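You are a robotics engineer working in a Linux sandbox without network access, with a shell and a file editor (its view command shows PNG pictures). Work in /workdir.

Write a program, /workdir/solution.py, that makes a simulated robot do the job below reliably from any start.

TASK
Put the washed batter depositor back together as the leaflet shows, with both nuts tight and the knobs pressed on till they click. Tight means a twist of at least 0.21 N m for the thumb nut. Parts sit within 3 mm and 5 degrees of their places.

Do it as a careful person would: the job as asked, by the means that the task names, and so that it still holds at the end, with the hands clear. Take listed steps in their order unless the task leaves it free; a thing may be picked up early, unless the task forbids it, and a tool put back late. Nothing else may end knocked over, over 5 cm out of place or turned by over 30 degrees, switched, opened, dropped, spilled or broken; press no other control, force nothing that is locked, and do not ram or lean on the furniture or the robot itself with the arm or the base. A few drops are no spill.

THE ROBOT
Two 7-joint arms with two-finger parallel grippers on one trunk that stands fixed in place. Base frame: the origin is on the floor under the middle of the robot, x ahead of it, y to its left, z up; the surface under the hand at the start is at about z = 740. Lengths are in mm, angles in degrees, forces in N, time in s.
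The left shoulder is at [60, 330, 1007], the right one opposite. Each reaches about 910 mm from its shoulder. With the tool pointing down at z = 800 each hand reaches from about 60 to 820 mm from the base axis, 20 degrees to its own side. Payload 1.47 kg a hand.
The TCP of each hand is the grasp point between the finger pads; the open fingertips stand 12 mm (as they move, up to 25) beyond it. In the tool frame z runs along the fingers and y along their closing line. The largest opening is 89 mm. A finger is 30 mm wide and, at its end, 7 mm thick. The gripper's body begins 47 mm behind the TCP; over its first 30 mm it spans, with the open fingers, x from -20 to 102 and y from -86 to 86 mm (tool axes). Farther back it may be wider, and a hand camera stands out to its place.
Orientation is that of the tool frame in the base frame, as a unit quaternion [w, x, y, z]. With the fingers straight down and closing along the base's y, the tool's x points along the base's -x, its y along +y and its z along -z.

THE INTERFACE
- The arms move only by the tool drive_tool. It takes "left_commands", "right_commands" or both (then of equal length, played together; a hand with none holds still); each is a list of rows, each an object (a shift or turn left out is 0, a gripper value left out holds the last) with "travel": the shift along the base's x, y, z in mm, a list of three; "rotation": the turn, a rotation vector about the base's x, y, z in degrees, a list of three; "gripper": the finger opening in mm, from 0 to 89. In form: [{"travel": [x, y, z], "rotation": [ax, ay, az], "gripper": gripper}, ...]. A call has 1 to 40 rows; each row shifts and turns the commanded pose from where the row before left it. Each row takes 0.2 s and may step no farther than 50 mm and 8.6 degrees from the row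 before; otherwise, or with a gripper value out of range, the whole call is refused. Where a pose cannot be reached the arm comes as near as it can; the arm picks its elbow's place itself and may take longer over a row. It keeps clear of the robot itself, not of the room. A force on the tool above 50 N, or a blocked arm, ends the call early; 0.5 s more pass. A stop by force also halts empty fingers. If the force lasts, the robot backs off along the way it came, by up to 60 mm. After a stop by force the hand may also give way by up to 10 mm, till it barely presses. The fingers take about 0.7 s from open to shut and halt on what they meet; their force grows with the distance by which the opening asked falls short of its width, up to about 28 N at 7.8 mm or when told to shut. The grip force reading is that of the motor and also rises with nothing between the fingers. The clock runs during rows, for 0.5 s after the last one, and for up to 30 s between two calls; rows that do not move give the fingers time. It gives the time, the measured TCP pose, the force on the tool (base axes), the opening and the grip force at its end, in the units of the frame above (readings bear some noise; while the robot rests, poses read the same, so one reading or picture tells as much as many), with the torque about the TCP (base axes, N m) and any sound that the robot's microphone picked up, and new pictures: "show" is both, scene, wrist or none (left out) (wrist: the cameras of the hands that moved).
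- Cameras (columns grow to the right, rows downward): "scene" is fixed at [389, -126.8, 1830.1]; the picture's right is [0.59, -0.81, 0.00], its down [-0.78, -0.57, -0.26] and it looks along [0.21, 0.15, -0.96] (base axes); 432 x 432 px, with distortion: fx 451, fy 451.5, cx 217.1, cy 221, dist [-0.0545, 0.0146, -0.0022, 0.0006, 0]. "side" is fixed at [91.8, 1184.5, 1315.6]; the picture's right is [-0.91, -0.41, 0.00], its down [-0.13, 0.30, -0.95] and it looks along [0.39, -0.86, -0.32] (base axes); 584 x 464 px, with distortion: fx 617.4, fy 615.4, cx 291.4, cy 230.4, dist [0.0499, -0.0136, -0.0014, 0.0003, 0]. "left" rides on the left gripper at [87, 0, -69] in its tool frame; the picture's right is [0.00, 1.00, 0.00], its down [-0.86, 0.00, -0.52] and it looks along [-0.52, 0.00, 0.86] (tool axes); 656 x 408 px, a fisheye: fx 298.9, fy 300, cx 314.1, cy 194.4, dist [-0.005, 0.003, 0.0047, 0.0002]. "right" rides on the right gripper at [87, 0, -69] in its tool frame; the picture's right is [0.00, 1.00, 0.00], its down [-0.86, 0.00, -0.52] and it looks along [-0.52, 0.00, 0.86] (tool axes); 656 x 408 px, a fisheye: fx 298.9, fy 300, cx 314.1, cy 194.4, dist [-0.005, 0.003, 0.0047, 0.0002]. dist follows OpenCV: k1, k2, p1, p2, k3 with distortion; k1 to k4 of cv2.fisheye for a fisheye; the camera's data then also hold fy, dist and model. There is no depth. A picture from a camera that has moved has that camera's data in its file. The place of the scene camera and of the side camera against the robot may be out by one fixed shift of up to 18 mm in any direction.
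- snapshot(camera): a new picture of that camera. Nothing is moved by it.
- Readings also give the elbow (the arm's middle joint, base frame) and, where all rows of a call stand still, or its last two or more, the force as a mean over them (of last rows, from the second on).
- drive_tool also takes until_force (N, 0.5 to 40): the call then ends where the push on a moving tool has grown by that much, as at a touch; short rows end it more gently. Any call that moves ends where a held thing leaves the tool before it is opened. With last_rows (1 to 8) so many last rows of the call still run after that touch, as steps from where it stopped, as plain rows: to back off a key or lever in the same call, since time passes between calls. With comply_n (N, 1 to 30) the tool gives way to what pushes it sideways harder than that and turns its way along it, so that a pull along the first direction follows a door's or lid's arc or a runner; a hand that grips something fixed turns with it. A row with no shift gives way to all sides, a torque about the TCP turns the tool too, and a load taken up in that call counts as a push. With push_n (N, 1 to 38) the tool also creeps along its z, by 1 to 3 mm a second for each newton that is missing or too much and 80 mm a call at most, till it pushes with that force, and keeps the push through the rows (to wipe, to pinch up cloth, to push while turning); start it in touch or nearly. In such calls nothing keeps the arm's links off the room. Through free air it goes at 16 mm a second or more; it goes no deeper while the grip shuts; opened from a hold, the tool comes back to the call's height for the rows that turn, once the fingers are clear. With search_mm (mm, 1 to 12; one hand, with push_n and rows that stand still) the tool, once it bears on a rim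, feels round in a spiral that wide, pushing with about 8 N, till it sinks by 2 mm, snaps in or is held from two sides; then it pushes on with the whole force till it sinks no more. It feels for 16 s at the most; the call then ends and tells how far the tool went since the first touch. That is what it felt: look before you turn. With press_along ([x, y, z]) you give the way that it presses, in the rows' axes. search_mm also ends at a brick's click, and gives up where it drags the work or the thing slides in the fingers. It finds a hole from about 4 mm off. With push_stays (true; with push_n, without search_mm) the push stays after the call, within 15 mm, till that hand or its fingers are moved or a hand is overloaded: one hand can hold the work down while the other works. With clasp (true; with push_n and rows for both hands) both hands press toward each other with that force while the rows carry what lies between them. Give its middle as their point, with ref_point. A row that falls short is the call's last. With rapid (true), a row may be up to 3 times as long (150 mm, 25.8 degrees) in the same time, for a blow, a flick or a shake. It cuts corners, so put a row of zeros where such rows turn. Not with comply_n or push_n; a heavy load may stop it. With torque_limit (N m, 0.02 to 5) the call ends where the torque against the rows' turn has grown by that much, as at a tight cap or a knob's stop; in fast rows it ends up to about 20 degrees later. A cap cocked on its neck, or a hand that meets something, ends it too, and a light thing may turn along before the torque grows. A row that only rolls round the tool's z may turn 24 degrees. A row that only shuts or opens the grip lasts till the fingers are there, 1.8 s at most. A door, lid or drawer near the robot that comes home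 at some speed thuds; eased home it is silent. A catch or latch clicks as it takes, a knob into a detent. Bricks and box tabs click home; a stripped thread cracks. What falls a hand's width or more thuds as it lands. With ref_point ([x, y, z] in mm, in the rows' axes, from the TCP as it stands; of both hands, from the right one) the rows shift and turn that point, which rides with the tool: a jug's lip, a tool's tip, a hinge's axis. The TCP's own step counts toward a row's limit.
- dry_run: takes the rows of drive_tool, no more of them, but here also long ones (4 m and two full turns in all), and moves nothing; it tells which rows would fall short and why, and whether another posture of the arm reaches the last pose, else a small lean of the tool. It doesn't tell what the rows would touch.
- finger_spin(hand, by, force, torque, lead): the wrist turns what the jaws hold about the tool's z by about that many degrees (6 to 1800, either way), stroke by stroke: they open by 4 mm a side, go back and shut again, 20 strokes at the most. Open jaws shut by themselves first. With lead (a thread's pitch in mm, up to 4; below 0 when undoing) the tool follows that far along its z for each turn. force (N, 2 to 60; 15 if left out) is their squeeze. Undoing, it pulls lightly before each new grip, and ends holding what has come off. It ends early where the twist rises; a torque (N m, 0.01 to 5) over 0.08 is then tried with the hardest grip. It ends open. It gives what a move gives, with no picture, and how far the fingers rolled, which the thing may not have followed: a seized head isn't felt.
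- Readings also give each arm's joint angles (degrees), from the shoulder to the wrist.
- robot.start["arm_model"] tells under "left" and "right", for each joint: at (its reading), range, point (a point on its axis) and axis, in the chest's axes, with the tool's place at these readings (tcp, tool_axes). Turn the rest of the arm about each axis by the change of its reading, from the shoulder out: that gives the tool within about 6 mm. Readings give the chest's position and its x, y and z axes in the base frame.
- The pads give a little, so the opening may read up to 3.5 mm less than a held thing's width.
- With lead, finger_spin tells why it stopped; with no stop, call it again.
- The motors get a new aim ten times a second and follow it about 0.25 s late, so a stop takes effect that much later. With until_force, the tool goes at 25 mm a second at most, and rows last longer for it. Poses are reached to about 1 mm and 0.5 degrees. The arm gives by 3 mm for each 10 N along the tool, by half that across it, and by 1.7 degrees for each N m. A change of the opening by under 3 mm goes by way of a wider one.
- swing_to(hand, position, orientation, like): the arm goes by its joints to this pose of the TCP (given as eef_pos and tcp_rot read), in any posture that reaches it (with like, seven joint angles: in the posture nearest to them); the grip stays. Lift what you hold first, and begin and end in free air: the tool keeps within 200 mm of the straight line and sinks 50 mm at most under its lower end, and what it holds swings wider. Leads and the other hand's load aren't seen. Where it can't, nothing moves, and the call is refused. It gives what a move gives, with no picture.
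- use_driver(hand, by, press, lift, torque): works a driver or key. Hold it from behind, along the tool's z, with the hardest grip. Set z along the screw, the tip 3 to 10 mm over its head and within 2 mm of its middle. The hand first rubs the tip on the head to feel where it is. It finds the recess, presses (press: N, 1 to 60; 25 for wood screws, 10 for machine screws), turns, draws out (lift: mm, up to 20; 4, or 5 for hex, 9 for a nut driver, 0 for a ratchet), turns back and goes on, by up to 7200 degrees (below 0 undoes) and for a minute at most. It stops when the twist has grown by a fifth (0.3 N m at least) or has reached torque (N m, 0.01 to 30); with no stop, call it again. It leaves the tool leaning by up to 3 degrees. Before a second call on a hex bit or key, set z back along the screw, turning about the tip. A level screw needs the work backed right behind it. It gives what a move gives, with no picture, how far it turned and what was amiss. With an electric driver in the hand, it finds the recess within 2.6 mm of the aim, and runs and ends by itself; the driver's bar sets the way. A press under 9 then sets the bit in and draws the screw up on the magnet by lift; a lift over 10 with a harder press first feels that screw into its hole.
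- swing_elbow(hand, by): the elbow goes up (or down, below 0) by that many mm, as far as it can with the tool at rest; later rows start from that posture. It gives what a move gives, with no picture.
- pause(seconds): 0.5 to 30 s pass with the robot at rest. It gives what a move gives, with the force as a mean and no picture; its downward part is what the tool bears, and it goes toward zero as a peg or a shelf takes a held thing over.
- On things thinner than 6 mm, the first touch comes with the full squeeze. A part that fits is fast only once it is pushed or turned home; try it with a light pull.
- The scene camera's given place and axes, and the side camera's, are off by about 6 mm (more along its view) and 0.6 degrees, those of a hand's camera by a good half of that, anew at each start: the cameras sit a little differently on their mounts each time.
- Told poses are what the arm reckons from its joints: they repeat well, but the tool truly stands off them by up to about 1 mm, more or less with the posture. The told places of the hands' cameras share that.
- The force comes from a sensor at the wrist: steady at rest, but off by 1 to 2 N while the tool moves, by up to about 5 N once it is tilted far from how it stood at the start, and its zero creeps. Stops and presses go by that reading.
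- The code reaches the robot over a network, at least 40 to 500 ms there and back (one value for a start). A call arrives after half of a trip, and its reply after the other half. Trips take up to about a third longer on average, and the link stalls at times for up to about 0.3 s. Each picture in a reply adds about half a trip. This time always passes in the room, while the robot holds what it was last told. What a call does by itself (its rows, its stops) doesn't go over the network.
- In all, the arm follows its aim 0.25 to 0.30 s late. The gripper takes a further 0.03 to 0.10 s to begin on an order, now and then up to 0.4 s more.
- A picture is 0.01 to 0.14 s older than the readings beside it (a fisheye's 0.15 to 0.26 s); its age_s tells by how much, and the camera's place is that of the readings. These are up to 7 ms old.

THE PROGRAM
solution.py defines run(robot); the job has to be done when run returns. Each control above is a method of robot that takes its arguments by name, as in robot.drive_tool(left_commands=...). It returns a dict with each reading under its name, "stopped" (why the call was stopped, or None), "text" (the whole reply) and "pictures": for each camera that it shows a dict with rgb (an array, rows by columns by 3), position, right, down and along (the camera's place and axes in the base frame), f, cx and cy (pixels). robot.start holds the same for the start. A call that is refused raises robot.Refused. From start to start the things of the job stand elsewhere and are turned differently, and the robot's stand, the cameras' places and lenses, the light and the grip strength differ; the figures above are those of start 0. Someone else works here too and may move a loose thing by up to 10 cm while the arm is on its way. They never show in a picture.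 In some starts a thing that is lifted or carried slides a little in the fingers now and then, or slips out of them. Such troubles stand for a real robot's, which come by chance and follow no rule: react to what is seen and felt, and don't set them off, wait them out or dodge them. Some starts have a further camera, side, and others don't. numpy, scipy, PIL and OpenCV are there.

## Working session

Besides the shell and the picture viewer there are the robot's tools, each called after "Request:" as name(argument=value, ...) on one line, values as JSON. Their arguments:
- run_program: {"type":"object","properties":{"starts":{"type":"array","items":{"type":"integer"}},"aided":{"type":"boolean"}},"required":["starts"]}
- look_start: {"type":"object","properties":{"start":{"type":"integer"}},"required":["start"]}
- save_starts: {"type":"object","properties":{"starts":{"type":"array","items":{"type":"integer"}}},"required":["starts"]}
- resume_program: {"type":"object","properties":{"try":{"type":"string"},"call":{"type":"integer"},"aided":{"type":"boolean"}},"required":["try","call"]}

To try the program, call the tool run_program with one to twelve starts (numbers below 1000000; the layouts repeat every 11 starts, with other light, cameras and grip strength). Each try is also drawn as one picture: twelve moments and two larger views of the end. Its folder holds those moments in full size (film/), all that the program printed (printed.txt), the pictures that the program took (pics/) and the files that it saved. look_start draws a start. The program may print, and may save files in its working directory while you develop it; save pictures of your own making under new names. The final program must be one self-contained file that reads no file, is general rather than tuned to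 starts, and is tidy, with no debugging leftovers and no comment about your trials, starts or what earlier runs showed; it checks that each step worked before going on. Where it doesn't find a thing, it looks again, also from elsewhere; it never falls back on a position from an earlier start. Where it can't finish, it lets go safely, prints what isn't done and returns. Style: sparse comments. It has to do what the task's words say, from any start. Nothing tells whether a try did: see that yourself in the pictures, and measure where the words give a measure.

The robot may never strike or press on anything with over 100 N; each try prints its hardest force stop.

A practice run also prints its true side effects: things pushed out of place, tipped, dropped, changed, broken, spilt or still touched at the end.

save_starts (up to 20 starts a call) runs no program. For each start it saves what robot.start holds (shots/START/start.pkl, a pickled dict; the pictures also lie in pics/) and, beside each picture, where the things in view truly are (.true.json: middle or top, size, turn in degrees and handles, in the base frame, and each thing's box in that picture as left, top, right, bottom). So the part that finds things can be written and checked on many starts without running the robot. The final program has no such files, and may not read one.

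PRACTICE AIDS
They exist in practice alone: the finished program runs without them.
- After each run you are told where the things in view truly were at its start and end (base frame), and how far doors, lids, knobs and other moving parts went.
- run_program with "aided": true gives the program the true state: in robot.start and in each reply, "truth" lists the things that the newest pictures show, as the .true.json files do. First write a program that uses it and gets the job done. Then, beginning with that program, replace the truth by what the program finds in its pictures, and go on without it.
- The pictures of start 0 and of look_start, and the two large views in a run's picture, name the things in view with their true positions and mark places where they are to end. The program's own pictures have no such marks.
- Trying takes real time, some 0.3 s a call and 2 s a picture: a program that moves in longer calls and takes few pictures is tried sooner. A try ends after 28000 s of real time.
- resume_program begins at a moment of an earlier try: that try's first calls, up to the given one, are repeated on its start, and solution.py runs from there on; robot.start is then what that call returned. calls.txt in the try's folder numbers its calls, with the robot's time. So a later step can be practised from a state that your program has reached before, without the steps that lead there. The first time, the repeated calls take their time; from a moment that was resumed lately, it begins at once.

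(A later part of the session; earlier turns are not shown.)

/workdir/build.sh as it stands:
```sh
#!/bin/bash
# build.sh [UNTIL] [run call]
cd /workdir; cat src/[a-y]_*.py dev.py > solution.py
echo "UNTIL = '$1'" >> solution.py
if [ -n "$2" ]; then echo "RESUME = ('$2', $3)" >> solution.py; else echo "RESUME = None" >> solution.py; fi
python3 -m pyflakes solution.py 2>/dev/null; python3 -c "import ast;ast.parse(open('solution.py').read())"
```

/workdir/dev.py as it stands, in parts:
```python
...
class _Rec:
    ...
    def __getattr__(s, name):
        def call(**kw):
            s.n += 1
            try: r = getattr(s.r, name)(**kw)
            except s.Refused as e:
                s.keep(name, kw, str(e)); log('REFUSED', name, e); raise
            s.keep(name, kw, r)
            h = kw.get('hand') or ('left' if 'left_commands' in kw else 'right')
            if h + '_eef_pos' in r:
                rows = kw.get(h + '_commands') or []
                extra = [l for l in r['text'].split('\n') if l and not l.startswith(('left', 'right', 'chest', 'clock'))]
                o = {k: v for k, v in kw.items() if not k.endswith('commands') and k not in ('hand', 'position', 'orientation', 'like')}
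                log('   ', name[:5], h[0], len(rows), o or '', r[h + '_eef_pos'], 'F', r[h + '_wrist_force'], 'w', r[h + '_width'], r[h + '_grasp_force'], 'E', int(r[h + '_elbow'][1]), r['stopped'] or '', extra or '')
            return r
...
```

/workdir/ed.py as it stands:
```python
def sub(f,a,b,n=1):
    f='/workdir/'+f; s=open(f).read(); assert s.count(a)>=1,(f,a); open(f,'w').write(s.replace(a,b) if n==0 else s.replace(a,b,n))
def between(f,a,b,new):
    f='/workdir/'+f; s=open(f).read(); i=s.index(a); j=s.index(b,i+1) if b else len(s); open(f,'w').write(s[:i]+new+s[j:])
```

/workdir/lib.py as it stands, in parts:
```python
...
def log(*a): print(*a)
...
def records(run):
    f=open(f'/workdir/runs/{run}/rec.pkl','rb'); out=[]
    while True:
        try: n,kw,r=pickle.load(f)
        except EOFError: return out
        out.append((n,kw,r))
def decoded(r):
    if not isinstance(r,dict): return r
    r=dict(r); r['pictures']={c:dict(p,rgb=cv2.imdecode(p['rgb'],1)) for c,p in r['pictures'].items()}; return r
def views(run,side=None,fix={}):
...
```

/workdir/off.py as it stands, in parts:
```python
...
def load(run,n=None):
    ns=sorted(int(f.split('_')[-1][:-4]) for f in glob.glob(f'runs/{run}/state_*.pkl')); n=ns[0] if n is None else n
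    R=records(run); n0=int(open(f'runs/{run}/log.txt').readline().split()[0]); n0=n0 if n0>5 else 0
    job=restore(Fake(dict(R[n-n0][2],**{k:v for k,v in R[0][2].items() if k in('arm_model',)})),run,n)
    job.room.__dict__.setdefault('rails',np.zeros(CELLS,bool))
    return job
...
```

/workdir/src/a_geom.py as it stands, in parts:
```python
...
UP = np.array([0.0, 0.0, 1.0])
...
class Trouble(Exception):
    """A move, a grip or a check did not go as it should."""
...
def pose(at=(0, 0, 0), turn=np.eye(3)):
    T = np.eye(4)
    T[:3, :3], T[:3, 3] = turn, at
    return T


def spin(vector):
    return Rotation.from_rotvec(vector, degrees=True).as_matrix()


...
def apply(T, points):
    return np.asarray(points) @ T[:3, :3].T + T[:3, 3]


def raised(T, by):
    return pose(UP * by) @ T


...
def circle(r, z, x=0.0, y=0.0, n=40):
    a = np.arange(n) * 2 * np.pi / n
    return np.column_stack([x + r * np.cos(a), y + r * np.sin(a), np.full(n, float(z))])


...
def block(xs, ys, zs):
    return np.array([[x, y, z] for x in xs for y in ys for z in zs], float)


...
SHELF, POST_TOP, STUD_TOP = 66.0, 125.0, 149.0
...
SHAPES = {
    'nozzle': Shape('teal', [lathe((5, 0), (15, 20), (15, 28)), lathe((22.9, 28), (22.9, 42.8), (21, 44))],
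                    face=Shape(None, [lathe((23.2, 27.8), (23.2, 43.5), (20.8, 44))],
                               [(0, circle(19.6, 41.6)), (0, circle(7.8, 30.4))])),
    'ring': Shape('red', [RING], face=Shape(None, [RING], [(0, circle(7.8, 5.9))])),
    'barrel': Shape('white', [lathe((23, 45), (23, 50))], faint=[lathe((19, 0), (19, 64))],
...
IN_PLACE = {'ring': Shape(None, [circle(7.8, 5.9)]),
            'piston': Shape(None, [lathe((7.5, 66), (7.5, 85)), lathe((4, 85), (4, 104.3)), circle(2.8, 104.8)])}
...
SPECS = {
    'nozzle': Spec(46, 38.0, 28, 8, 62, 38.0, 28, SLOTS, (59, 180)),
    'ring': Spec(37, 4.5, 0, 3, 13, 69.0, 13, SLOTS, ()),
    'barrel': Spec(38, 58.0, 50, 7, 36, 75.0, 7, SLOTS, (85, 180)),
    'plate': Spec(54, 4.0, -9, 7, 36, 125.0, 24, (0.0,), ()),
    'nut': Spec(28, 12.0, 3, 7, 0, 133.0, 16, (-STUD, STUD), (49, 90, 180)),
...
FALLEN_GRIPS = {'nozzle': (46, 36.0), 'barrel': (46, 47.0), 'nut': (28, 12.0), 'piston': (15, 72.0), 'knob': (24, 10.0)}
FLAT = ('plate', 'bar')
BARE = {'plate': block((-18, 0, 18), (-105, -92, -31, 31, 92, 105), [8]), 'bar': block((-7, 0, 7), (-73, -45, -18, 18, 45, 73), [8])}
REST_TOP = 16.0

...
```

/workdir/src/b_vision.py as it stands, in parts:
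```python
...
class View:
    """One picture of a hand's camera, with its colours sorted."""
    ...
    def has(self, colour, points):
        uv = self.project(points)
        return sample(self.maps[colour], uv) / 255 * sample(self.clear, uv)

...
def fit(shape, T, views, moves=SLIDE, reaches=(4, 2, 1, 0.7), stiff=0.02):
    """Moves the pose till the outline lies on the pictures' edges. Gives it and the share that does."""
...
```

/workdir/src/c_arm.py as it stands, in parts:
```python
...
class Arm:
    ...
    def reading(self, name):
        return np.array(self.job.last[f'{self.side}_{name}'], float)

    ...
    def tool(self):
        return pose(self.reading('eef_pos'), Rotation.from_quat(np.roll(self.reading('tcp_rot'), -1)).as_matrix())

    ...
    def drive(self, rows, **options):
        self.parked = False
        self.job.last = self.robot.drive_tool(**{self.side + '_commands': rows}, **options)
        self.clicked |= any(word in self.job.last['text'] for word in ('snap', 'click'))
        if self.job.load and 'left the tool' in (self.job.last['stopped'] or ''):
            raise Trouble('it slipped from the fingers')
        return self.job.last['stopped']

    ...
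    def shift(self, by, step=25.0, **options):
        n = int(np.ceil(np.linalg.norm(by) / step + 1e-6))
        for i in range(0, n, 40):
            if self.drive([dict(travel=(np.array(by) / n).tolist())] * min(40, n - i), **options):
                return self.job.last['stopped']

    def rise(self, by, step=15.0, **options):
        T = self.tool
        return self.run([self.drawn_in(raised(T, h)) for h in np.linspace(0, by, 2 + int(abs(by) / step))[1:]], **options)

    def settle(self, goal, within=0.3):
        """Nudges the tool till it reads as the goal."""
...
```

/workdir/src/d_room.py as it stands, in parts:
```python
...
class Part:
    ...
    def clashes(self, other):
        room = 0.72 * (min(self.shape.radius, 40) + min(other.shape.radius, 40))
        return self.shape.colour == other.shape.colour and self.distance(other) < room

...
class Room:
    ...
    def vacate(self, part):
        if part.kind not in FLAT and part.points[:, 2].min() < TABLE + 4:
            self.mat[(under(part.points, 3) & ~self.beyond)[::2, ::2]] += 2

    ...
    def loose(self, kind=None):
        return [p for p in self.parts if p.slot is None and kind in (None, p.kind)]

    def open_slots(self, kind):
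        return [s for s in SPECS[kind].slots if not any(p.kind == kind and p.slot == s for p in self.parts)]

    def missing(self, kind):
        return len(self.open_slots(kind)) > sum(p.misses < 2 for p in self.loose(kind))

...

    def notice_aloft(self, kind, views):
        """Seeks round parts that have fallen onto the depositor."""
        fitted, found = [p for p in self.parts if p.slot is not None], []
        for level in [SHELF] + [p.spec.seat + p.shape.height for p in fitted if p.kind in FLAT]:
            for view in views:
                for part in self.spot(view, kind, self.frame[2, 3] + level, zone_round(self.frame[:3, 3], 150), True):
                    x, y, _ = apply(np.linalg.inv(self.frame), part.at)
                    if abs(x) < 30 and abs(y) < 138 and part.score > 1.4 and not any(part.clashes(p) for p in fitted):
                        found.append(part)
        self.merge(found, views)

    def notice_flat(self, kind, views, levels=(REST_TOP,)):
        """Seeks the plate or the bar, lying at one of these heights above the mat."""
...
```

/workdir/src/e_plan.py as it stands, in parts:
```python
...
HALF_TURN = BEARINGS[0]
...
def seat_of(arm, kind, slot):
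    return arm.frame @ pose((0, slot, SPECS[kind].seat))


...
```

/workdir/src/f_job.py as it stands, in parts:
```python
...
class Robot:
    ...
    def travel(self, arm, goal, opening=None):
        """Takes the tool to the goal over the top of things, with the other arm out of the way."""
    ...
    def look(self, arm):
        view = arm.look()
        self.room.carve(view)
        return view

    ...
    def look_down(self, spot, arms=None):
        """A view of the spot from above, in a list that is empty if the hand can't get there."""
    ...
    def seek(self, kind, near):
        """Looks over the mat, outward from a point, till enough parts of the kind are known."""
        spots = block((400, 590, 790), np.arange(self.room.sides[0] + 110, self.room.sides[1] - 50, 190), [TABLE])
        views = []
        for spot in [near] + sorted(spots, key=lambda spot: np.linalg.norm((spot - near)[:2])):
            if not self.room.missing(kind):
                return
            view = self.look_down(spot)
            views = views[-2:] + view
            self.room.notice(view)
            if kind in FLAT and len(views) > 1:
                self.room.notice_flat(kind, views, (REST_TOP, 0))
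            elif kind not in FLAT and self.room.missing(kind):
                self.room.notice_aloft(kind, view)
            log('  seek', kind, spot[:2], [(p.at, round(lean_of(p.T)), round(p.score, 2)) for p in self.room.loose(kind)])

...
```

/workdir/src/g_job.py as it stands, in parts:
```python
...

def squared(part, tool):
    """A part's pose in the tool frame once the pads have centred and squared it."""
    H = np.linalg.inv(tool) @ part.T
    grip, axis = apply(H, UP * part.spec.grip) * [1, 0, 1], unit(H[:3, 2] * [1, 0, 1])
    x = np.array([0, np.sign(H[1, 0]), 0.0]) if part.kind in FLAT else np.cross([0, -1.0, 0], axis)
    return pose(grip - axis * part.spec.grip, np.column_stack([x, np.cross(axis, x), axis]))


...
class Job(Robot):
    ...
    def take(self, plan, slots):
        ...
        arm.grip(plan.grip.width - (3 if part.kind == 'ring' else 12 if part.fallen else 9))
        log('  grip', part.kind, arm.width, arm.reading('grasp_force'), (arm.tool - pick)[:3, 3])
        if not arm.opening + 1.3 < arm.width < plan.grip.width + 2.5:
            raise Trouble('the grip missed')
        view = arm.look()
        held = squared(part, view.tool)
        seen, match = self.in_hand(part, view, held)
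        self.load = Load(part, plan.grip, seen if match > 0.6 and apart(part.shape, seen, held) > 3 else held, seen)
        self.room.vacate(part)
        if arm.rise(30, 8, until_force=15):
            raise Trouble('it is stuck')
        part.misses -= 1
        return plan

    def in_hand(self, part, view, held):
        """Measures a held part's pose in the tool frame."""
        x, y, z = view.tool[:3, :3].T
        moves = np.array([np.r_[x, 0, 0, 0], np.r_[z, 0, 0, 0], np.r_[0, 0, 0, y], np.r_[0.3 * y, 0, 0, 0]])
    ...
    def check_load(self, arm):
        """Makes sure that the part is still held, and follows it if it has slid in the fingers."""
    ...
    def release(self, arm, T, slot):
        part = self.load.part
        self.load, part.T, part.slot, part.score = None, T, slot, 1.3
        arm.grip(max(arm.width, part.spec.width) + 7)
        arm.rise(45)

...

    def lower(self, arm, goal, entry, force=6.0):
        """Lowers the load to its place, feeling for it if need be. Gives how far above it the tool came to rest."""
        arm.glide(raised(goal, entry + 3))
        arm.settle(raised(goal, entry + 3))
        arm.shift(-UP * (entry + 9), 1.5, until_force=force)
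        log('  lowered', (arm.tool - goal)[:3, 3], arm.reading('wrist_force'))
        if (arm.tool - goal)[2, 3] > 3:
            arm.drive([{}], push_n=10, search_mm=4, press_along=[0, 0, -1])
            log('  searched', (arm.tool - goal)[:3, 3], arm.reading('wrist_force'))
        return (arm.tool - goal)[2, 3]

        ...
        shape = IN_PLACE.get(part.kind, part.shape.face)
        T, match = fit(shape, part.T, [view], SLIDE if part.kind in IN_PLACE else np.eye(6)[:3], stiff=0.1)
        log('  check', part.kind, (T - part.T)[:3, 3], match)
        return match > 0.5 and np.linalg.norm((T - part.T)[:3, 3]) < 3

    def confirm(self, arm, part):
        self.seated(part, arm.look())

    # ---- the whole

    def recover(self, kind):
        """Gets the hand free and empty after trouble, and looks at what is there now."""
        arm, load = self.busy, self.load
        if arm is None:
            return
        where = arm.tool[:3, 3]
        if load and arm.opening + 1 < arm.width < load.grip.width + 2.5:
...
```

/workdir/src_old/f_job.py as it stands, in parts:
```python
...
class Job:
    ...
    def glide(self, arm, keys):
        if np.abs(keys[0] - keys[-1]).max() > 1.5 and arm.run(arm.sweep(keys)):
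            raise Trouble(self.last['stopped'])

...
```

```bash
cd /workdir; for r in runs/01[0-8]_*; do echo $r $(stat -c %y $r/solution.py | cut -c9-19) $(stat -c %y $r/printed.txt | cut -c9-19) $(stat -c %y $r/film | cut -c9-19) $(tail -1 $r/calls.txt); done; uptime; ps aux --sort=-%cpu | head -5
```

```text
runs/010_start2 23 18:12:53 23 18:16:45 23 18:17:02 234 447.9 s drive_tool
runs/011_start2 23 18:17:53 23 18:17:53 23 18:22:08 380 732.2 s finger_spin
runs/012_start2 23 18:24:33 23 18:24:33 23 18:27:43 376 709.4 s drive_tool
runs/013_start2 23 18:28:26 23 18:28:26 23 18:31:49 379 908.7 s drive_tool
runs/014_start2 23 18:32:49 23 18:40:11 23 18:40:58 522 1274.5 s drive_tool
runs/015_start2 23 18:41:54 23 18:41:54 23 18:55:41 664 1562.0 s drive_tool
runs/016_start0 23 18:59:56 23 19:02:53 23 19:03:07 125 231.8 s drive_tool
runs/016_start1 23 18:59:58 23 19:12:20 23 19:12:57 626 1096.3 s drive_tool
runs/016_start3 23 18:59:36 23 19:09:31 23 19:10:04 392 843.8 s drive_tool
runs/016_start4 23 18:59:36 23 19:05:00 23 19:05:20 286 449.9 s drive_tool
runs/016_start5 23 18:59:33 23 19:05:16 23 19:05:34 263 479.7 s drive_tool
runs/016_start6 23 18:59:32 23 19:08:55 23 19:09:14 396 775.2 s drive_tool
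runs/017_start1 23 19:15:28 23 19:15:28 23 19:15:53 15 37.6 s drive_tool
runs/018_start0 23 19:31:32 23 19:31:33 23 19:33:01 54 109.1 s drive_tool
runs/018_start1 23 19:30:35 23 19:30:35 23 19:32:17 54 108.7 s drive_tool
runs/018_start10 23 19:31:08 23 19:31:08 23 19:32:42 53 106.2 s drive_tool
runs/018_start2 23 19:31:06 23 19:31:06 23 19:32:46 53 124.9 s drive_tool
runs/018_start3 23 19:31:34 23 19:31:34 23 19:33:08 60 120.4 s drive_tool
runs/018_start4 23 19:30:34 23 19:30:35 23 19:32:12 53 104.7 s drive_tool
runs/018_start5 23 19:30:34 23 19:30:35 23 19:32:15 54 112.5 s drive_tool
runs/018_start6 23 19:30:35 23 19:30:35 23 19:32:15 54 105.8 s drive_tool
runs/018_start7 23 19:31:31 23 19:31:31 23 19:33:01 54 109.2 s drive_tool
runs/018_start8 23 19:31:08 23 19:31:08 23 19:32:49 59 124.6 s drive_tool
runs/018_start9 23 19:31:07 23 19:31:07 23 19:32:46 57 117.5 s drive_tool
 20:42:12 up  3:58,  0 users,  load average: 0.10, 0.11, 0.31
USER       PID %CPU %MEM    VSZ   RSS TTY      STAT START   TIME COMMAND
agent     5262  6.0  0.0   5720  3000 ?        S    20:42   0:00 bash /dev/fd/3
root         1  0.3  0.3  65524 13372 ?        S<Ll 16:43   0:44 /process_api --firecracker-init --addr 0.0.0.0:2024 --max-ws-buffer-size 32768 --block-local-connections --log-vsock-port 5002 --control-vsock-port 5001 --listen-vsock-port 2024 --tcp-readiness-only --auth-required
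root      1843  0.2  0.0      0     0 ?        I    17:45   0:29 [kdamond.0]
```

```bash
cd /workdir; python3 - <<'E'
from ed import *
sub('src/a_geom.py',"""BARE = {'plate': block((-18, 0, 18), (-105, -92, -31, 31, 92, 105), [8]), 'bar': block((-7, 0, 7), (-73, -45, -18, 18, 45, 73), [8])}
""","""# points at which a part shows its own colour from above
BARE = {'nozzle': circle(13, 31), 'ring': circle(11, 6), 'barrel': circle(21.3, 50), 'nut': circle(8.5, 18), 'knob': circle(5, 21),
        'piston': block([0], [0], np.arange(70, 100, 2)),
        'plate': block((-18, 0, 18), (-105, -92, -31, 31, 92, 105), [8]), 'bar': block((-7, 0, 7), (-73, -45, -18, 18, 45, 73), [8])}
""")
sub('src/d_room.py','''    def notice_aloft(self''','''    def in_slot(self, kind, seat, views):
        """The pose of the part that the views show at a seat or not far above it, or None."""
        shape, moves, found = IN_PLACE.get(kind, SHAPES[kind].face), np.eye(6)[:3] * [[0.3], [0.3], [1]], []
        for height in np.arange(0, min(SPECS[kind].entry, 30) + 5, 4):
            T, match = fit(shape, raised(seat, height), views, moves, (3, 1.5, 0.7), stiff=1.0)
            colour = max(view.has(SHAPES[kind].colour, apply(T, BARE[kind])).mean() for view in views)
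            found.append((match + 0.3 * colour - 0.004 * height, match, colour, T))
        _, match, colour, T = max(found, key=lambda f: f[0])
        log('  in slot', kind, (T - seat)[:3, 3], match, colour)
        return T if match > 0.45 and colour > 0.3 and np.linalg.norm((T - seat)[:2, 3]) < 3 else None

    def notice_aloft(self''')
E
cat > w11.py <<'E'
from off import *
import lib,re
run=sys.argv[1]; job=load(run); R=records(run)
fix={a.side:a.fix for a in job.arms}; arms={a.side:a for a in job.arms}
plan=None
for l in open(f'runs/{run}/log.txt'):
    m=re.match(r'(\d+)   check (\w+)',l)
    if m:
        n,kind=int(m[1]),m[2]; r=decoded(R[n][2]); side=[c for c in r['pictures']][0]
        v=View(r['pictures'][side],r[side+'_width'],fix[side]); a=arms[side]
        print(n,kind,side,a.tool[1,3] if 0 else r[side+'_eef_pos'])
        nxt=list(SPECS)[min(list(SPECS).index(kind)+1,7)]
        for k in (kind,nxt):
            for s in SPECS[k].slots: print('   ',s,end=''); job.room.in_slot(k,seat_of(a,k,s),[v])
E
python3 w11.py 019_start2
```

```text
96 nozzle left [676.8, 9.3, 880.0]
    -62.0  in slot nozzle [-0.09  0.06 -0.12] 0.9369369369369369 0.9998039215686274
    0.0  in slot nozzle [0.46 0.25 7.75] 0.10891089108910891 0.0
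    62.0  in slot nozzle [0.11 0.27 7.04] 0.07207207207207207 0.0
    -62.0  in slot ring [-0.21 -0.5  -4.89] 0.9479166666666666 0.0
    0.0  in slot ring [0.17 0.02 0.86] 0.3125 0.0
    62.0  in slot ring [0. 0. 0.] 0.0 0.0
118 nozzle left [675.5, 67.7, 877.2]
    -62.0  in slot nozzle [-0.08 -0.04 -0.31] 0.9819819819819819 0.9996078431372549
    0.0  in slot nozzle [-0.05  0.18 -0.17] 0.9459459459459459 0.9974509803921568
    62.0  in slot nozzle [-0.32  0.25  8.83] 0.1836734693877551 0.0
    -62.0  in slot ring [-0.78 -0.37 -3.37] 0.9479166666666666 0.0
    0.0  in slot ring [-0.23 -0.48 -5.31] 1.0 0.0
    62.0  in slot ring [-0.44 -0.37 -0.74] 0.375 0.0
145 nozzle left [675.2, 132.5, 870.6]
    -62.0  in slot nozzle [-0.27 -0.27 -0.07] 0.25225225225225223 0.0
    0.0  in slot nozzle [ 0.05 -0.08 -0.33] 0.9459459459459459 1.0
    62.0  in slot nozzle [-0.02 -0.46 -0.32] 0.972972972972973 0.9897058823529413
    -62.0  in slot ring [0. 0. 0.] 0.0 0.0
    0.0  in slot ring [-0.53 -0.44 -4.39] 0.9375 0.0
    62.0  in slot ring [-0.1  -0.86 -6.23] 1.0 0.0
171 ring left [676.4, 70.6, 890.9]
    -62.0  in slot ring [-0.45 -0.23 -4.71] 0.9166666666666666 0.0
    0.0  in slot ring [-0.04  0.26 -0.09] 1.0 1.0
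    62.0  in slot ring [0. 0. 0.] 0.0 0.0
    -62.0  in slot barrel [ 0.13 -0.01  0.14] 0.05309734513274336 0.17784313725490195
    0.0  in slot barrel [-0.21  0.09  4.74] 0.10526315789473684 0.0
    62.0  in slot barrel [-0.02  0.17 10.07] 0.08849557522123894 0.0
197 ring right [680.6, 11.1, 891.7]
    -62.0  in slot ring [ 0.    0.02 -0.53] 1.0 1.0
    0.0  in slot ring [-0.35  0.04  0.19] 1.0 1.0
    62.0  in slot ring [-0.31 -1.27 -5.73] 1.0 0.0
    -62.0  in slot barrel [-0.34  0.42  0.33] 0.16091954022988506 0.19127450980392155
    0.0  in slot barrel [0.78 0.53 7.61] 0.1592920353982301 0.13431372549019607
    62.0  in slot barrel [ 0.61 -0.11  4.76] 0.3008849557522124 0.2776470588235294
224 ring left [678.4, 135.5, 893.9]
    -62.0  in slot ring [0. 0. 0.] 0.0 0.2
    0.0  in slot ring [-0.08  0.15 -0.12] 1.0 1.0
    62.0  in slot ring [ 0.35 -0.21 -0.21] 1.0 1.0
    -62.0  in slot barrel [0.33 0.16 6.5 ] 0.10619469026548672 9.80392156862745e-05
    0.0  in slot barrel [-0.01  0.48  5.81] 0.1504424778761062 0.1003921568627451
    62.0  in slot barrel [-0.28  0.54  2.99] 0.20689655172413793 0.16784313725490196
253 barrel left [676.5, 71.6, 934.7]
    -62.0  in slot barrel [-0.11 -0.2  -1.42] 0.17699115044247787 0.17754901960784314
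    0.0  in slot barrel [-0.73  0.16  0.7 ] 0.6902654867256637 0.9290196078431372
    62.0  in slot barrel [0.65 0.01 1.54] 0.15 0.06666666666666667
    0.0  in slot plate [-0.07  0.45 -0.46] 0.13609467455621302 0.3675381263616558
277 barrel left [676.2, 133.0, 936.1]
    -62.0  in slot barrel [-0.23  0.24 -1.5 ] 0.057971014492753624 9.80392156862745e-05
    0.0  in slot barrel [-0.32  0.1  -1.03] 0.8761061946902655 0.9043137254901961
    62.0  in slot barrel [-0.42  0.26  0.19] 0.672566371681416 0.9254901960784313
    0.0  in slot plate [0.09 0.17 0.3 ] 0.24528301886792453 0.12854030501089322
296 barrel left [678.0, 6.7, 937.1]
    -62.0  in slot barrel [0.26 0.04 0.27] 0.6460176991150443 0.8916666666666668
    0.0  in slot barrel [-0.38 -0.01  1.21] 0.8672566371681416 0.44941176470588234
    62.0  in slot barrel [0. 0. 0.] 0.0 0.0
    0.0  in slot plate [ 0.04 -0.17 -0.26] 0.23728813559322035 0.1721132897603486
323 plate right [676.3, 67.0, 928.2]
    0.0  in slot plate [-0.    0.32  0.94] 0.6783625730994152 0.6666666666666666
    -122.0  in slot nut [0. 0. 0.] 0.0 0.0
    122.0  in slot nut [ 0.12 -0.14  3.08] 0.19607843137254902 0.0
356 nut left [677.8, 191.6, 950.1]
    -122.0  in slot nut [0. 0. 0.] 0.0 0.0
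    122.0  in slot nut [ 0.3   0.04 -0.66] 0.8823529411764706 1.0
    -62.0  in slot piston [0. 0. 0.] 0.0 0.0
    0.0  in slot piston [-0.47  0.33  1.33] 0.3673469387755102 0.2496732026143791
    62.0  in slot piston [-0.26  0.38 13.47] 0.26373626373626374 0.32183006535947717
```

```bash
cd /workdir; python3 - <<'E'
from ed import *
sub('src/d_room.py',"match > 0.45 and colour > 0.3 and","match > 0.45 and colour > 0.42 and")
sub('src/d_room.py','''        """Seeks round parts that have fallen onto the depositor."""
        fitted, found = [p for p in self.parts if p.slot is not None], []
        for level in [SHELF] + [p.spec.seat + p.shape.height for p in fitted if p.kind in FLAT]:
''','''        """Seeks parts that have fallen onto the depositor or into their places."""
        for slot in self.open_slots(kind):
            seat = self.frame @ pose((0, slot, SPECS[kind].seat))
            T = self.in_slot(kind, seat, views)
            if T is not None:
                home = abs((T - seat)[2, 3]) < 2.5 and kind not in FASTENERS
                part = Part(kind, seat, slot=slot) if home else Part(kind, T, 2.0)
                part.misses = max([p.misses for p in self.loose(kind) if p.clashes(part)], default=0)
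                self.parts = [p for p in self.parts if p.kind != kind or not p.clashes(part)] + [part]
        if kind in FLAT or not self.missing(kind):
            return
        fitted, found = [p for p in self.parts if p.slot is not None], []
        for level in [SHELF] + [p.spec.seat + p.shape.height for p in fitted if p.kind in FLAT]:
''')
sub('src/a_geom.py',"FLAT = ('plate', 'bar')\n","FLAT, FASTENERS = ('plate', 'bar'), ('nut', 'knob')\n")
sub('src/f_job.py','''            if kind in FLAT and len(views) > 1:
                self.room.notice_flat(kind, views, (REST_TOP, 0))
            elif kind not in FLAT and self.room.missing(kind):
                self.room.notice_aloft(kind, view)
''','''            if view and self.room.missing(kind):
                self.room.notice_aloft(kind, view)
            if kind in FLAT and self.room.missing(kind) and len(views) > 1:
                self.room.notice_flat(kind, views, (REST_TOP, 0))
''')
sub('src/g_job.py','''        self.room.vacate(part)
        if arm.rise(30, 8, until_force=15):
            raise Trouble('it is stuck')
        part.misses -= 1
        return plan
''','''        self.room.vacate(part)
        for slot in slots:
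            if part.kind in FASTENERS and not part.fallen and np.linalg.norm((seat_of(arm, part.kind, slot) - part.T)[:2, 3]) < 4:
                return plan._replace(slot=slot, place=None)
        if arm.rise(30, 8, until_force=15):
            raise Trouble('it is stuck')
        part.misses -= 1
        return plan
''')
between('src/g_job.py',"    def lower(self","    # ---- the whole",'''    def lower(self, arm, goal, force=6.0):
        """Lowers the load to its place, feeling for it if need be. Tells whether it got there."""
        arm.shift(-UP * max((arm.tool - goal)[2, 3] + 6, 2), 1.5, until_force=force)
        log('  lowered', (arm.tool - goal)[:3, 3], arm.reading('wrist_force'))
        if (arm.tool - goal)[2, 3] > 2.5:
            arm.drive([{}], push_n=10, search_mm=4, press_along=[0, 0, -1])
            log('  searched', (arm.tool - goal)[:3, 3], arm.reading('wrist_force'))
        return (arm.tool - goal)[2, 3] < 2.5

    def drop_in(self, arm, goal):
        """The ring is let go at the rim of the nozzle's cup, where the fingers can't follow."""
        arm.shift(-UP * 10, 1.2, until_force=3)
        log('  lowered', (arm.tool - goal)[:3, 3], arm.reading('wrist_force'))
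        return True

    def press_on(self, arm, goal):
        arm.clicked = False
        arm.shift(-UP * ((arm.tool - goal)[2, 3] + 7), 1.5, until_force=6)
        log('  lowered', (arm.tool - goal)[:3, 3], arm.reading('wrist_force'))
        if not arm.clicked and (arm.tool - goal)[2, 3] > 8:
            arm.drive([{}], push_n=10, search_mm=4, press_along=[0, 0, -1])
        for force in (12, 20):
            if not arm.clicked and (arm.tool - goal)[2, 3] < 8:
                arm.shift(-UP * 15, 1.0, until_force=force)
                log('  pressed', (arm.tool - goal)[:3, 3], arm.reading('wrist_force'))
        return arm.clicked or (arm.tool - goal)[2, 3] < 1

    def screw_on(self, arm, goal):
        """Starts the thread with a half turn, tries it with a pull, and spins the nut down till it is tight."""
        if not self.lower(arm, raised(goal, 8), 4):
            return False
        rows = int(np.clip((arm.limits[6, 1] - 20 - arm.reading('joint angles')[6]) / 15, 1, 12))
        arm.drive([dict(rotation=[0, 0, -15])] * rows, push_n=4, press_along=[0, 0, -1], torque_limit=0.3)
        low = arm.tool[2, 3]
        log('  turned', (arm.tool - goal)[:3, 3], arm.reading('torque'))
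        arm.shift(UP * 7, 0.7, until_force=7)
        log('  pulled', (arm.tool - goal)[:3, 3], arm.reading('wrist_force'))
        if arm.tool[2, 3] > low + 2.5:
            return False
        arm.drive([{}], push_n=1, press_along=[0, 0, -1])
        for _ in range(7):
            self.last = self.robot.finger_spin(hand=arm.side, by=1800, lead=1.25, torque=NUT_TORQUE)
            log('  spun', (arm.tool - goal)[:3, 3], self.last['stopped'])
            if self.last['stopped']:
                break
        if 'torque' not in (self.last['stopped'] or ''):
            raise Trouble('the nut did not tighten')
        return True

    def fit_in(self, plan):
        """Brings the load to its slot and makes it fast. A plan with no place has it on the slot already."""
        arm, part = plan.arm, plan.part
        seat, planned = seat_of(arm, part.kind, plan.slot), (arm.tool if plan.place is None else plan.place) @ self.load.held
        if part.kind in FLAT:
            seat = seat if seat[:3, 0] @ planned[:3, 0] > 0 else seat @ HALF_TURN
        else:
            seat = pose(seat[:3, 3], spin(UP * np.degrees(np.arctan2(planned[1, 0], planned[0, 0]))))
        way = {'ring': self.drop_in, 'nut': self.screw_on, 'knob': self.press_on}.get(part.kind, self.lower)
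        for attempt in range(3):
            if attempt or plan.place is not None:
                self.travel(arm, raised(seat @ np.linalg.inv(self.load.held), part.spec.entry + 18))
                self.check_load(arm)
                start = raised(seat @ np.linalg.inv(self.load.held), part.spec.entry + 4)
                arm.glide(start)
                arm.settle(start)
            goal = seat @ np.linalg.inv(self.load.held)
            if way(arm, goal):
                self.release(arm, seat, plan.slot)
                return self.confirm(arm, part)
            if arm.rise(part.spec.entry + 18 - (arm.tool - goal)[2, 3], 4, until_force=25):
                raise Trouble('it is stuck')
        raise Trouble('it does not go into its place')

    def confirm(self, arm, part):
        """Looks whether a part that was let go sits at its seat."""
        def home(views):
            T = self.room.in_slot(part.kind, part.T, views) if views else None
            return T is not None and abs((T - part.T)[2, 3]) < 2.5

        if not home([arm.look()]) and not home(self.look_down(part.at)):
            self.room.parts.remove(part)
            self.room.toppled.add(part.kind)
            raise Trouble('it does not sit in its place')

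''')
sub('src/g_job.py',"def squared(","NUT_TORQUE = 0.3\n\n\ndef squared(")
E
./build.sh none
```

```text
(no output)
```

Request:
run_program(starts=[22,23,25,26,27,29,30,31], aided=true)

```text
start 22: the program ran to its end; ended at 366 s after 198 calls; force stops 0; side effects: none; picture: runs/020_start22/film.png
truly, at the start (base frame, mm): nozzle middle [584.0, -50.0, 757.0], turned 10.0 degrees; seal ring middle [436.0, 208.0, 743.0], turned -164.0 degrees; barrel middle [502.0, 320.0, 772.0], turned 96.0 degrees; piston middle [505.0, 390.0, 792.0], turned -132.0 degrees; nozzle middle [537.0, 155.0, 762.0], turned 76.0 degrees; seal ring middle [446.0, -207.0, 743.0], turned 72.0 degrees; barrel middle [655.0, 441.0, 772.0], turned 47.0 degrees; piston middle [612.0, 361.0, 792.0], turned 122.0 degrees; nozzle middle [598.0, 49.0, 762.0], turned 139.0 degrees; seal ring middle [589.0, -5.0, 743.0], turned 10.0 degrees; barrel middle [736.0, 363.0, 772.0], turned -138.0 degrees; piston middle [770.0, 143.0, 792.0], turned 53.0 degrees; clamp plate middle [678.0, -242.0, 760.0], turned 0.0 degrees; push bar middle [680.0, -315.0, 760.0], turned 6.0 degrees; knob middle [504.0, -138.0, 750.0], turned 168.0 degrees; knob middle [469.0, 96.0, 750.0], turned -28.0 degrees
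truly, at the end (base frame, mm): nozzle middle [584.0, -50.0, 757.0], turned 10.0 degrees; seal ring middle [436.0, 208.0, 743.0], turned -164.0 degrees; barrel middle [502.0, 320.0, 772.0], turned 96.0 degrees; piston middle [505.0, 390.0, 792.0], turned -132.0 degrees; nozzle middle [537.0, 155.0, 762.0], turned 76.0 degrees; seal ring middle [446.0, -207.0, 743.0], turned 72.0 degrees; barrel middle [655.0, 441.0, 772.0], turned 47.0 degrees; piston middle [612.0, 361.0, 792.0], turned 122.0 degrees; nozzle middle [598.0, 49.0, 762.0], turned 139.0 degrees; seal ring middle [589.0, -5.0, 743.0], turned 10.0 degrees; barrel middle [736.0, 363.0, 772.0], turned -138.0 degrees; piston middle [770.0, 143.0, 792.0], turned 53.0 degrees; clamp plate middle [678.0, -242.0, 760.0], turned 0.0 degrees; push bar middle [680.0, -315.0, 760.0], turned 6.0 degrees; knob middle [504.0, -138.0, 750.0], turned 168.0 degrees; knob middle [469.0, 96.0, 750.0], turned -28.0 degrees
Traceback (most recent call last):
  File "solution.py", line 1784, in run
    job.assemble()
    ~~~~~~~~~~~~^^
  File "solution.py", line 1705, in assemble
    raise Trouble(f'a {kind} could not be fitted')
<run_path>.Trouble: a nozzle could not be fitted

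start 23: the program ran to its end; ended at 1720 s after 671 calls; force stops 0; side effects: none; picture: runs/020_start23/film.png
truly, at the start (base frame, mm): nozzle middle [736.0, 509.0, 762.0], turned -55.0 degrees; seal ring middle [422.0, 70.0, 743.0], turned -41.0 degrees; barrel middle [808.0, 253.0, 772.0], turned -72.0 degrees; piston middle [514.0, 345.0, 792.0], turned -22.0 degrees; nozzle middle [557.0, 172.0, 762.0], turned -91.0 degrees; seal ring middle [614.0, 169.0, 743.0], turned 118.0 degrees; barrel middle [595.0, 559.0, 772.0], turned 148.0 degrees; piston middle [601.0, 452.0, 792.0], turned 102.0 degrees; nozzle middle [572.0, 243.0, 762.0], turned 39.0 degrees; seal ring middle [576.0, 288.0, 743.0], turned -164.0 degrees; barrel middle [449.0, 294.0, 772.0], turned 9.0 degrees; piston middle [445.0, 500.0, 792.0], turned -28.0 degrees; clamp plate middle [678.0, -142.0, 760.0], turned 0.0 degrees; push bar middle [660.0, -212.0, 760.0], turned 6.0 degrees; knob middle [593.0, 104.0, 750.0], turned -117.0 degrees; knob middle [542.0, -7.0, 750.0], turned -172.0 degrees
truly, at the end (base frame, mm): nozzle middle [678.0, 182.0, 800.0], turned -47.0 degrees; seal ring middle [678.0, 119.0, 812.0], turned 142.0 degrees; barrel middle [843.0, 206.0, 761.0], turned 172.0 degrees; piston middle [514.0, 345.0, 792.0], turned -22.0 degrees; nozzle middle [679.0, 58.0, 800.0], turned -161.0 degrees; seal ring middle [678.0, 182.0, 812.0], turned -1.0 degrees; barrel middle [678.0, 119.0, 847.0], turned 50.0 degrees; piston middle [601.0, 452.0, 792.0], turned 102.0 degrees; nozzle middle [678.0, 119.0, 800.0], turned 39.0 degrees; seal ring middle [678.0, 58.0, 812.0], turned 93.0 degrees; barrel middle [678.0, 182.0, 847.0], turned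 3.0 degrees; piston middle [445.0, 500.0, 792.0], turned -28.0 degrees; clamp plate middle [678.0, -142.0, 760.0], turned 0.0 degrees; push bar middle [660.0, -212.0, 760.0], turned 6.0 degrees; knob middle [593.0, 104.0, 750.0], turned -117.0 degrees; knob middle [542.0, -7.0, 750.0], turned -172.0 degrees
Traceback (most recent call last):
  File "solution.py", line 1784, in run
    job.assemble()
    ~~~~~~~~~~~~^^
  File "solution.py", line 1705, in assemble
    raise Trouble(f'a {kind} could not be fitted')
<run_path>.Trouble: a barrel could not be fitted

start 25: the program ran to its end; ended at 1284 s after 580 calls; force stops 0; side effects: none; picture: runs/020_start25/film.png
truly, at the start (base frame, mm): nozzle middle [578.0, -95.0, 768.0], turned 97.0 degrees; seal ring middle [513.0, -103.0, 743.0], turned 115.0 degrees; barrel middle [683.0, 338.0, 772.0], turned 109.0 degrees; piston middle [417.0, -39.0, 792.0], turned -130.0 degrees; nozzle middle [795.0, 53.0, 762.0], turned -32.0 degrees; seal ring middle [508.0, -405.0, 743.0], turned 140.0 degrees; barrel middle [620.0, 202.0, 772.0], turned 176.0 degrees; piston middle [402.0, 183.0, 792.0], turned 89.0 degrees; nozzle middle [747.0, 218.0, 762.0], turned 160.0 degrees; seal ring middle [593.0, -101.0, 743.0], turned 180.0 degrees; barrel middle [475.0, 114.0, 772.0], turned 138.0 degrees; piston middle [860.0, 248.0, 792.0], turned 113.0 degrees; clamp plate middle [678.0, -392.0, 760.0], turned 0.0 degrees; push bar middle [654.0, -462.0, 760.0], turned 7.0 degrees; knob middle [568.0, 13.0, 750.0], turned -173.0 degrees; knob middle [588.0, -316.0, 750.0], turned -19.0 degrees
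truly, at the end (base frame, mm): nozzle middle [679.0, -192.0, 800.0], turned 164.0 degrees; seal ring middle [679.0, -192.0, 812.0], turned -15.0 degrees; barrel middle [678.0, -67.0, 847.0], turned 42.0 degrees; piston middle [678.0, -192.0, 867.0], turned 141.0 degrees; nozzle middle [678.0, -130.0, 800.0], turned -70.0 degrees; seal ring middle [678.0, -130.0, 812.0], turned 49.0 degrees; barrel middle [679.0, -192.0, 847.0], turned 176.0 degrees; piston middle [679.0, -67.0, 867.0], turned -9.0 degrees; nozzle middle [678.0, -68.0, 800.0], turned 92.0 degrees; seal ring middle [679.0, -67.0, 812.0], turned 125.0 degrees; barrel middle [679.0, -130.0, 847.0], turned 146.0 degrees; piston middle [678.0, -130.0, 867.0], turned 53.0 degrees; clamp plate middle [678.0, -130.0, 869.0], turned -90.0 degrees; push bar middle [679.0, -130.0, 904.0], turned -90.0 degrees; knob middle [679.0, -67.0, 918.0], turned -143.0 degrees; knob middle [678.0, -192.0, 918.0], turned -18.0 degrees

start 26: the program ran to its end; ended at 1721 s after 624 calls; force stops 0; side effects: none; picture: runs/020_start26/film.png
truly, at the start (base frame, mm): nozzle middle [486.0, 3.0, 762.0], turned 80.0 degrees; seal ring middle [491.0, -183.0, 743.0], turned -8.0 degrees; barrel middle [506.0, 99.0, 772.0], turned -45.0 degrees; piston middle [809.0, 269.0, 792.0], turned -174.0 degrees; nozzle middle [526.0, 338.0, 762.0], turned 178.0 degrees; seal ring middle [465.0, 181.0, 743.0], turned 2.0 degrees; barrel middle [737.0, 316.0, 772.0], turned 157.0 degrees; piston middle [732.0, 397.0, 792.0], turned -72.0 degrees; nozzle middle [735.0, 119.0, 762.0], turned -141.0 degrees; seal ring middle [437.0, 254.0, 743.0], turned -102.0 degrees; barrel middle [628.0, 304.0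, 772.0], turned -91.0 degrees; piston middle [523.0, 402.0, 792.0], turned -2.0 degrees; clamp plate middle [678.0, -292.0, 760.0], turned 0.0 degrees; push bar middle [702.0, -358.0, 760.0], turned 2.0 degrees; knob middle [634.0, -206.0, 750.0], turned 84.0 degrees; knob middle [777.0, -150.0, 750.0], turned 52.0 degrees
truly, at the end (base frame, mm): nozzle middle [678.0, -92.0, 800.0], turned 19.0 degrees; seal ring middle [678.0, -91.0, 812.0], turned -94.0 degrees; barrel middle [678.0, -29.0, 847.0], turned -30.0 degrees; piston middle [678.0, -92.0, 867.0], turned 149.0 degrees; nozzle middle [678.0, -30.0, 800.0], turned 178.0 degrees; seal ring middle [678.0, -29.0, 812.0], turned -61.0 degrees; barrel middle [678.0, 33.0, 847.0], turned 151.0 degrees; piston middle [678.0, 33.0, 867.0], turned -95.0 degrees; nozzle middle [678.0, 32.0, 800.0], turned 45.0 degrees; seal ring middle [678.0, 33.0, 812.0], turned -161.0 degrees; barrel middle [678.0, -92.0, 847.0], turned -76.0 degrees; piston middle [678.0, -29.0, 867.0], turned 28.0 degrees; clamp plate middle [679.0, -29.0, 869.0], turned 90.0 degrees; push bar middle [679.0, -30.0, 904.0], turned 90.0 degrees; knob middle [678.0, 33.0, 918.0], turned -58.0 degrees; knob middle [678.0, -92.0, 918.0], turned -150.0 degrees

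start 27: the program ran to its end; ended at 1352 s after 586 calls; force stops 0; side effects: none; picture: runs/020_start27/film.png
truly, at the start (base frame, mm): nozzle middle [615.0, 232.0, 762.0], turned 73.0 degrees; seal ring middle [788.0, 28.0, 743.0], turned -160.0 degrees; barrel middle [536.0, 135.0, 772.0], turned 66.0 degrees; piston middle [446.0, 245.0, 792.0], turned 101.0 degrees; nozzle middle [761.0, 104.0, 762.0], turned -167.0 degrees; seal ring middle [777.0, 265.0, 743.0], turned 145.0 degrees; barrel middle [537.0, 254.0, 772.0], turned 84.0 degrees; piston middle [652.0, 478.0, 792.0], turned -56.0 degrees; nozzle middle [754.0, 251.0, 762.0], turned 139.0 degrees; seal ring middle [568.0, 421.0, 743.0], turned -85.0 degrees; barrel middle [664.0, 616.0, 772.0], turned 91.0 degrees; piston middle [822.0, 410.0, 792.0], turned -31.0 degrees; clamp plate middle [678.0, -142.0, 760.0], turned 0.0 degrees; push bar middle [658.0, -207.0, 760.0], turned 1.0 degrees; knob middle [449.0, 149.0, 750.0], turned 175.0 degrees; knob middle [598.0, -64.0, 750.0], turned -50.0 degrees
truly, at the end (base frame, mm): nozzle middle [678.0, 182.0, 800.0], turned -17.0 degrees; seal ring middle [678.0, 183.0, 812.0], turned 127.0 degrees; barrel middle [677.0, 119.0, 847.0], turned 58.0 degrees; piston middle [678.0, 182.0, 867.0], turned 78.0 degrees; nozzle middle [678.0, 58.0, 800.0], turned 89.0 degrees; barrel middle [678.0, 182.0, 847.0], turned 83.0 degrees; piston middle [677.0, 119.0, 867.0], turned -93.0 degrees; nozzle middle [677.0, 120.0, 800.0], turned 65.0 degrees; seal ring middle [677.0, 120.0, 812.0], turned -113.0 degrees; barrel middle [678.0, 58.0, 847.0], turned 46.0 degrees; piston middle [678.0, 58.0, 867.0], turned -152.0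 degrees; clamp plate middle [678.0, 120.0, 869.0], turned -90.0 degrees; push bar middle [677.0, 119.0, 904.0], turned 90.0 degrees; knob middle [677.0, 119.0, 918.0], turned 47.0 degrees; knob middle [678.0, 182.0, 918.0], turned -65.0 degrees; knob middle [678.0, 58.0, 918.0], turned -51.0 degrees

start 29: the program ran to its end; ended at 1428 s after 578 calls; force stops 0; side effects: none; picture: runs/020_start29/film.png
truly, at the start (base frame, mm): nozzle middle [454.0, 30.0, 762.0], turned 110.0 degrees; seal ring middle [541.0, -89.0, 743.0], turned 19.0 degrees; barrel middle [520.0, 174.0, 772.0], turned 133.0 degrees; piston middle [564.0, 540.0, 792.0], turned 38.0 degrees; nozzle middle [599.0, 431.0, 762.0], turned 138.0 degrees; seal ring middle [584.0, 56.0, 743.0], turned 72.0 degrees; barrel middle [387.0, 133.0, 772.0], turned 26.0 degrees; piston middle [782.0, 203.0, 792.0], turned 133.0 degrees; nozzle middle [740.0, 74.0, 762.0], turned 152.0 degrees; seal ring middle [438.0, -134.0, 743.0], turned -40.0 degrees; barrel middle [754.0, 396.0, 772.0], turned -92.0 degrees; piston middle [692.0, 368.0, 792.0], turned 172.0 degrees; clamp plate middle [678.0, -192.0, 760.0], turned 0.0 degrees; push bar middle [677.0, -266.0, 760.0], turned -1.0 degrees; knob middle [791.0, -89.0, 750.0], turned -94.0 degrees; knob middle [470.0, -53.0, 750.0], turned -60.0 degrees
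truly, at the end (base frame, mm): nozzle middle [678.0, 132.0, 800.0], turned 110.0 degrees; seal ring middle [678.0, 71.0, 812.0], turned 5.0 degrees; barrel middle [677.0, 70.0, 847.0], turned 51.0 degrees; piston middle [678.0, 70.0, 867.0], turned 61.0 degrees; nozzle middle [677.0, 70.0, 800.0], turned 123.0 degrees; seal ring middle [677.0, 132.0, 812.0], turned 99.0 degrees; barrel middle [677.0, 132.0, 847.0], turned 26.0 degrees; piston middle [678.0, 8.0, 867.0], turned 88.0 degrees; nozzle middle [678.0, 8.0, 800.0], turned 54.0 degrees; seal ring middle [678.0, 8.0, 812.0], turned -4.0 degrees; barrel middle [678.0, 8.0, 847.0], turned -137.0 degrees; piston middle [678.0, 133.0, 867.0], turned 44.0 degrees; clamp plate middle [678.0, 70.0, 869.0], turned 90.0 degrees; push bar middle [678.0, 70.0, 904.0], turned 90.0 degrees; knob middle [678.0, 70.0, 918.0], turned -140.0 degrees; knob middle [678.0, 133.0, 918.0], turned 172.0 degrees

start 30: the program ran to its end; ended at 1587 s after 666 calls; force stops 0; side effects: none; picture: runs/020_start30/film.png
truly, at the start (base frame, mm): nozzle middle [523.0, 453.0, 762.0], turned 56.0 degrees; seal ring middle [760.0, 232.0, 743.0], turned -130.0 degrees; barrel middle [451.0, 228.0, 772.0], turned 71.0 degrees; piston middle [785.0, 418.0, 792.0], turned -121.0 degrees; nozzle middle [596.0, 138.0, 762.0], turned 176.0 degrees; seal ring middle [557.0, 203.0, 743.0], turned 118.0 degrees; barrel middle [763.0, 152.0, 772.0], turned -159.0 degrees; piston middle [667.0, 436.0, 792.0], turned 102.0 degrees; nozzle middle [546.0, 69.0, 762.0], turned 71.0 degrees; seal ring middle [568.0, -56.0, 743.0], turned 44.0 degrees; barrel middle [492.0, 361.0, 772.0], turned 48.0 degrees;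 piston middle [613.0, 549.0, 792.0], turned 5.0 degrees; clamp plate middle [677.0, -197.0, 760.0], turned -1.0 degrees; push bar middle [692.0, -271.0, 760.0], turned -2.0 degrees; knob middle [738.0, -116.0, 750.0], turned 53.0 degrees; knob middle [763.0, 80.0, 750.0], turned 150.0 degrees
truly, at the end (base frame, mm): nozzle middle [678.0, 132.0, 800.0], turned 34.0 degrees; seal ring middle [677.0, 9.0, 812.0], turned -117.0 degrees; barrel middle [677.0, 9.0, 847.0], turned 146.0 degrees; piston middle [678.0, 9.0, 867.0], turned 179.0 degrees; nozzle middle [678.0, 70.0, 800.0], turned 49.0 degrees; seal ring middle [678.0, 132.0, 812.0], turned 126.0 degrees; barrel middle [678.0, 71.0, 847.0], turned 45.0 degrees; piston middle [677.0, 133.0, 867.0], turned 35.0 degrees; nozzle middle [677.0, 9.0, 800.0], turned 12.0 degrees; seal ring middle [677.0, 71.0, 812.0], turned -39.0 degrees; barrel middle [678.0, 132.0, 847.0], turned 28.0 degrees; piston middle [678.0, 71.0, 867.0], turned 15.0 degrees; clamp plate middle [677.0, 71.0, 869.0], turned 90.0 degrees; push bar middle [678.0, 72.0, 904.0], turned 90.0 degrees; knob middle [678.0, 9.0, 918.0], turned -22.0 degrees; knob middle [677.0, 133.0, 918.0], turned -105.0 degrees

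start 31: the program ran to its end; ended at 1302 s after 611 calls; force stops 0; side effects: none; picture: runs/020_start31/film.png
truly, at the start (base frame, mm): nozzle middle [525.0, 83.0, 760.0], turned 42.0 degrees; seal ring middle [522.0, 366.0, 743.0], turned -40.0 degrees; barrel middle [479.0, 277.0, 772.0], turned -76.0 degrees; piston middle [761.0, 457.0, 792.0], turned 49.0 degrees; nozzle middle [536.0, 199.0, 762.0], turned 71.0 degrees; seal ring middle [784.0, 42.0, 743.0], turned 45.0 degrees; barrel middle [609.0, 536.0, 772.0], turned 141.0 degrees; piston middle [783.0, 343.0, 792.0], turned -40.0 degrees; nozzle middle [597.0, 417.0, 762.0], turned 118.0 degrees; seal ring middle [513.0, 108.0, 743.0], turned 29.0 degrees; barrel middle [685.0, 410.0, 772.0], turned -40.0 degrees; piston middle [730.0, 513.0, 792.0], turned -165.0 degrees; clamp plate middle [678.0, -192.0, 760.0], turned 0.0 degrees; push bar middle [678.0, -267.0, 760.0], turned -4.0 degrees; knob middle [588.0, 102.0, 750.0], turned 58.0 degrees; knob middle [594.0, 40.0, 750.0], turned -57.0 degrees
truly, at the end (base frame, mm): nozzle middle [677.0, 8.0, 800.0], turned 19.0 degrees; seal ring middle [677.0, 71.0, 812.0], turned -61.0 degrees; barrel middle [678.0, 132.0, 847.0], turned -90.0 degrees; piston middle [761.0, 457.0, 792.0], turned 49.0 degrees; nozzle middle [678.0, 70.0, 800.0], turned 65.0 degrees; seal ring middle [678.0, 132.0, 812.0], turned -75.0 degrees; barrel middle [677.0, 7.0, 847.0], turned 178.0 degrees; piston middle [783.0, 343.0, 792.0], turned -40.0 degrees; nozzle middle [678.0, 132.0, 800.0], turned 96.0 degrees; seal ring middle [676.0, 8.0, 812.0], turned 82.0 degrees; barrel middle [678.0, 70.0, 847.0], turned -85.0 degrees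; piston middle [730.0, 513.0, 792.0], turned -165.0 degrees; clamp plate middle [677.0, 70.0, 869.0], turned 90.0 degrees; push bar middle [678.0, -267.0, 760.0], turned -4.0 degrees; knob middle [588.0, 102.0, 750.0], turned 58.0 degrees; knob middle [594.0, 40.0, 750.0], turned -57.0 degrees
Traceback (most recent call last):
  File "solution.py", line 1784, in run
    job.assemble()
    ~~~~~~~~~~~~^^
  File "solution.py", line 1705, in assemble
    raise Trouble(f'a {kind} could not be fitted')
<run_path>.Trouble: a nut could not be fitted
```

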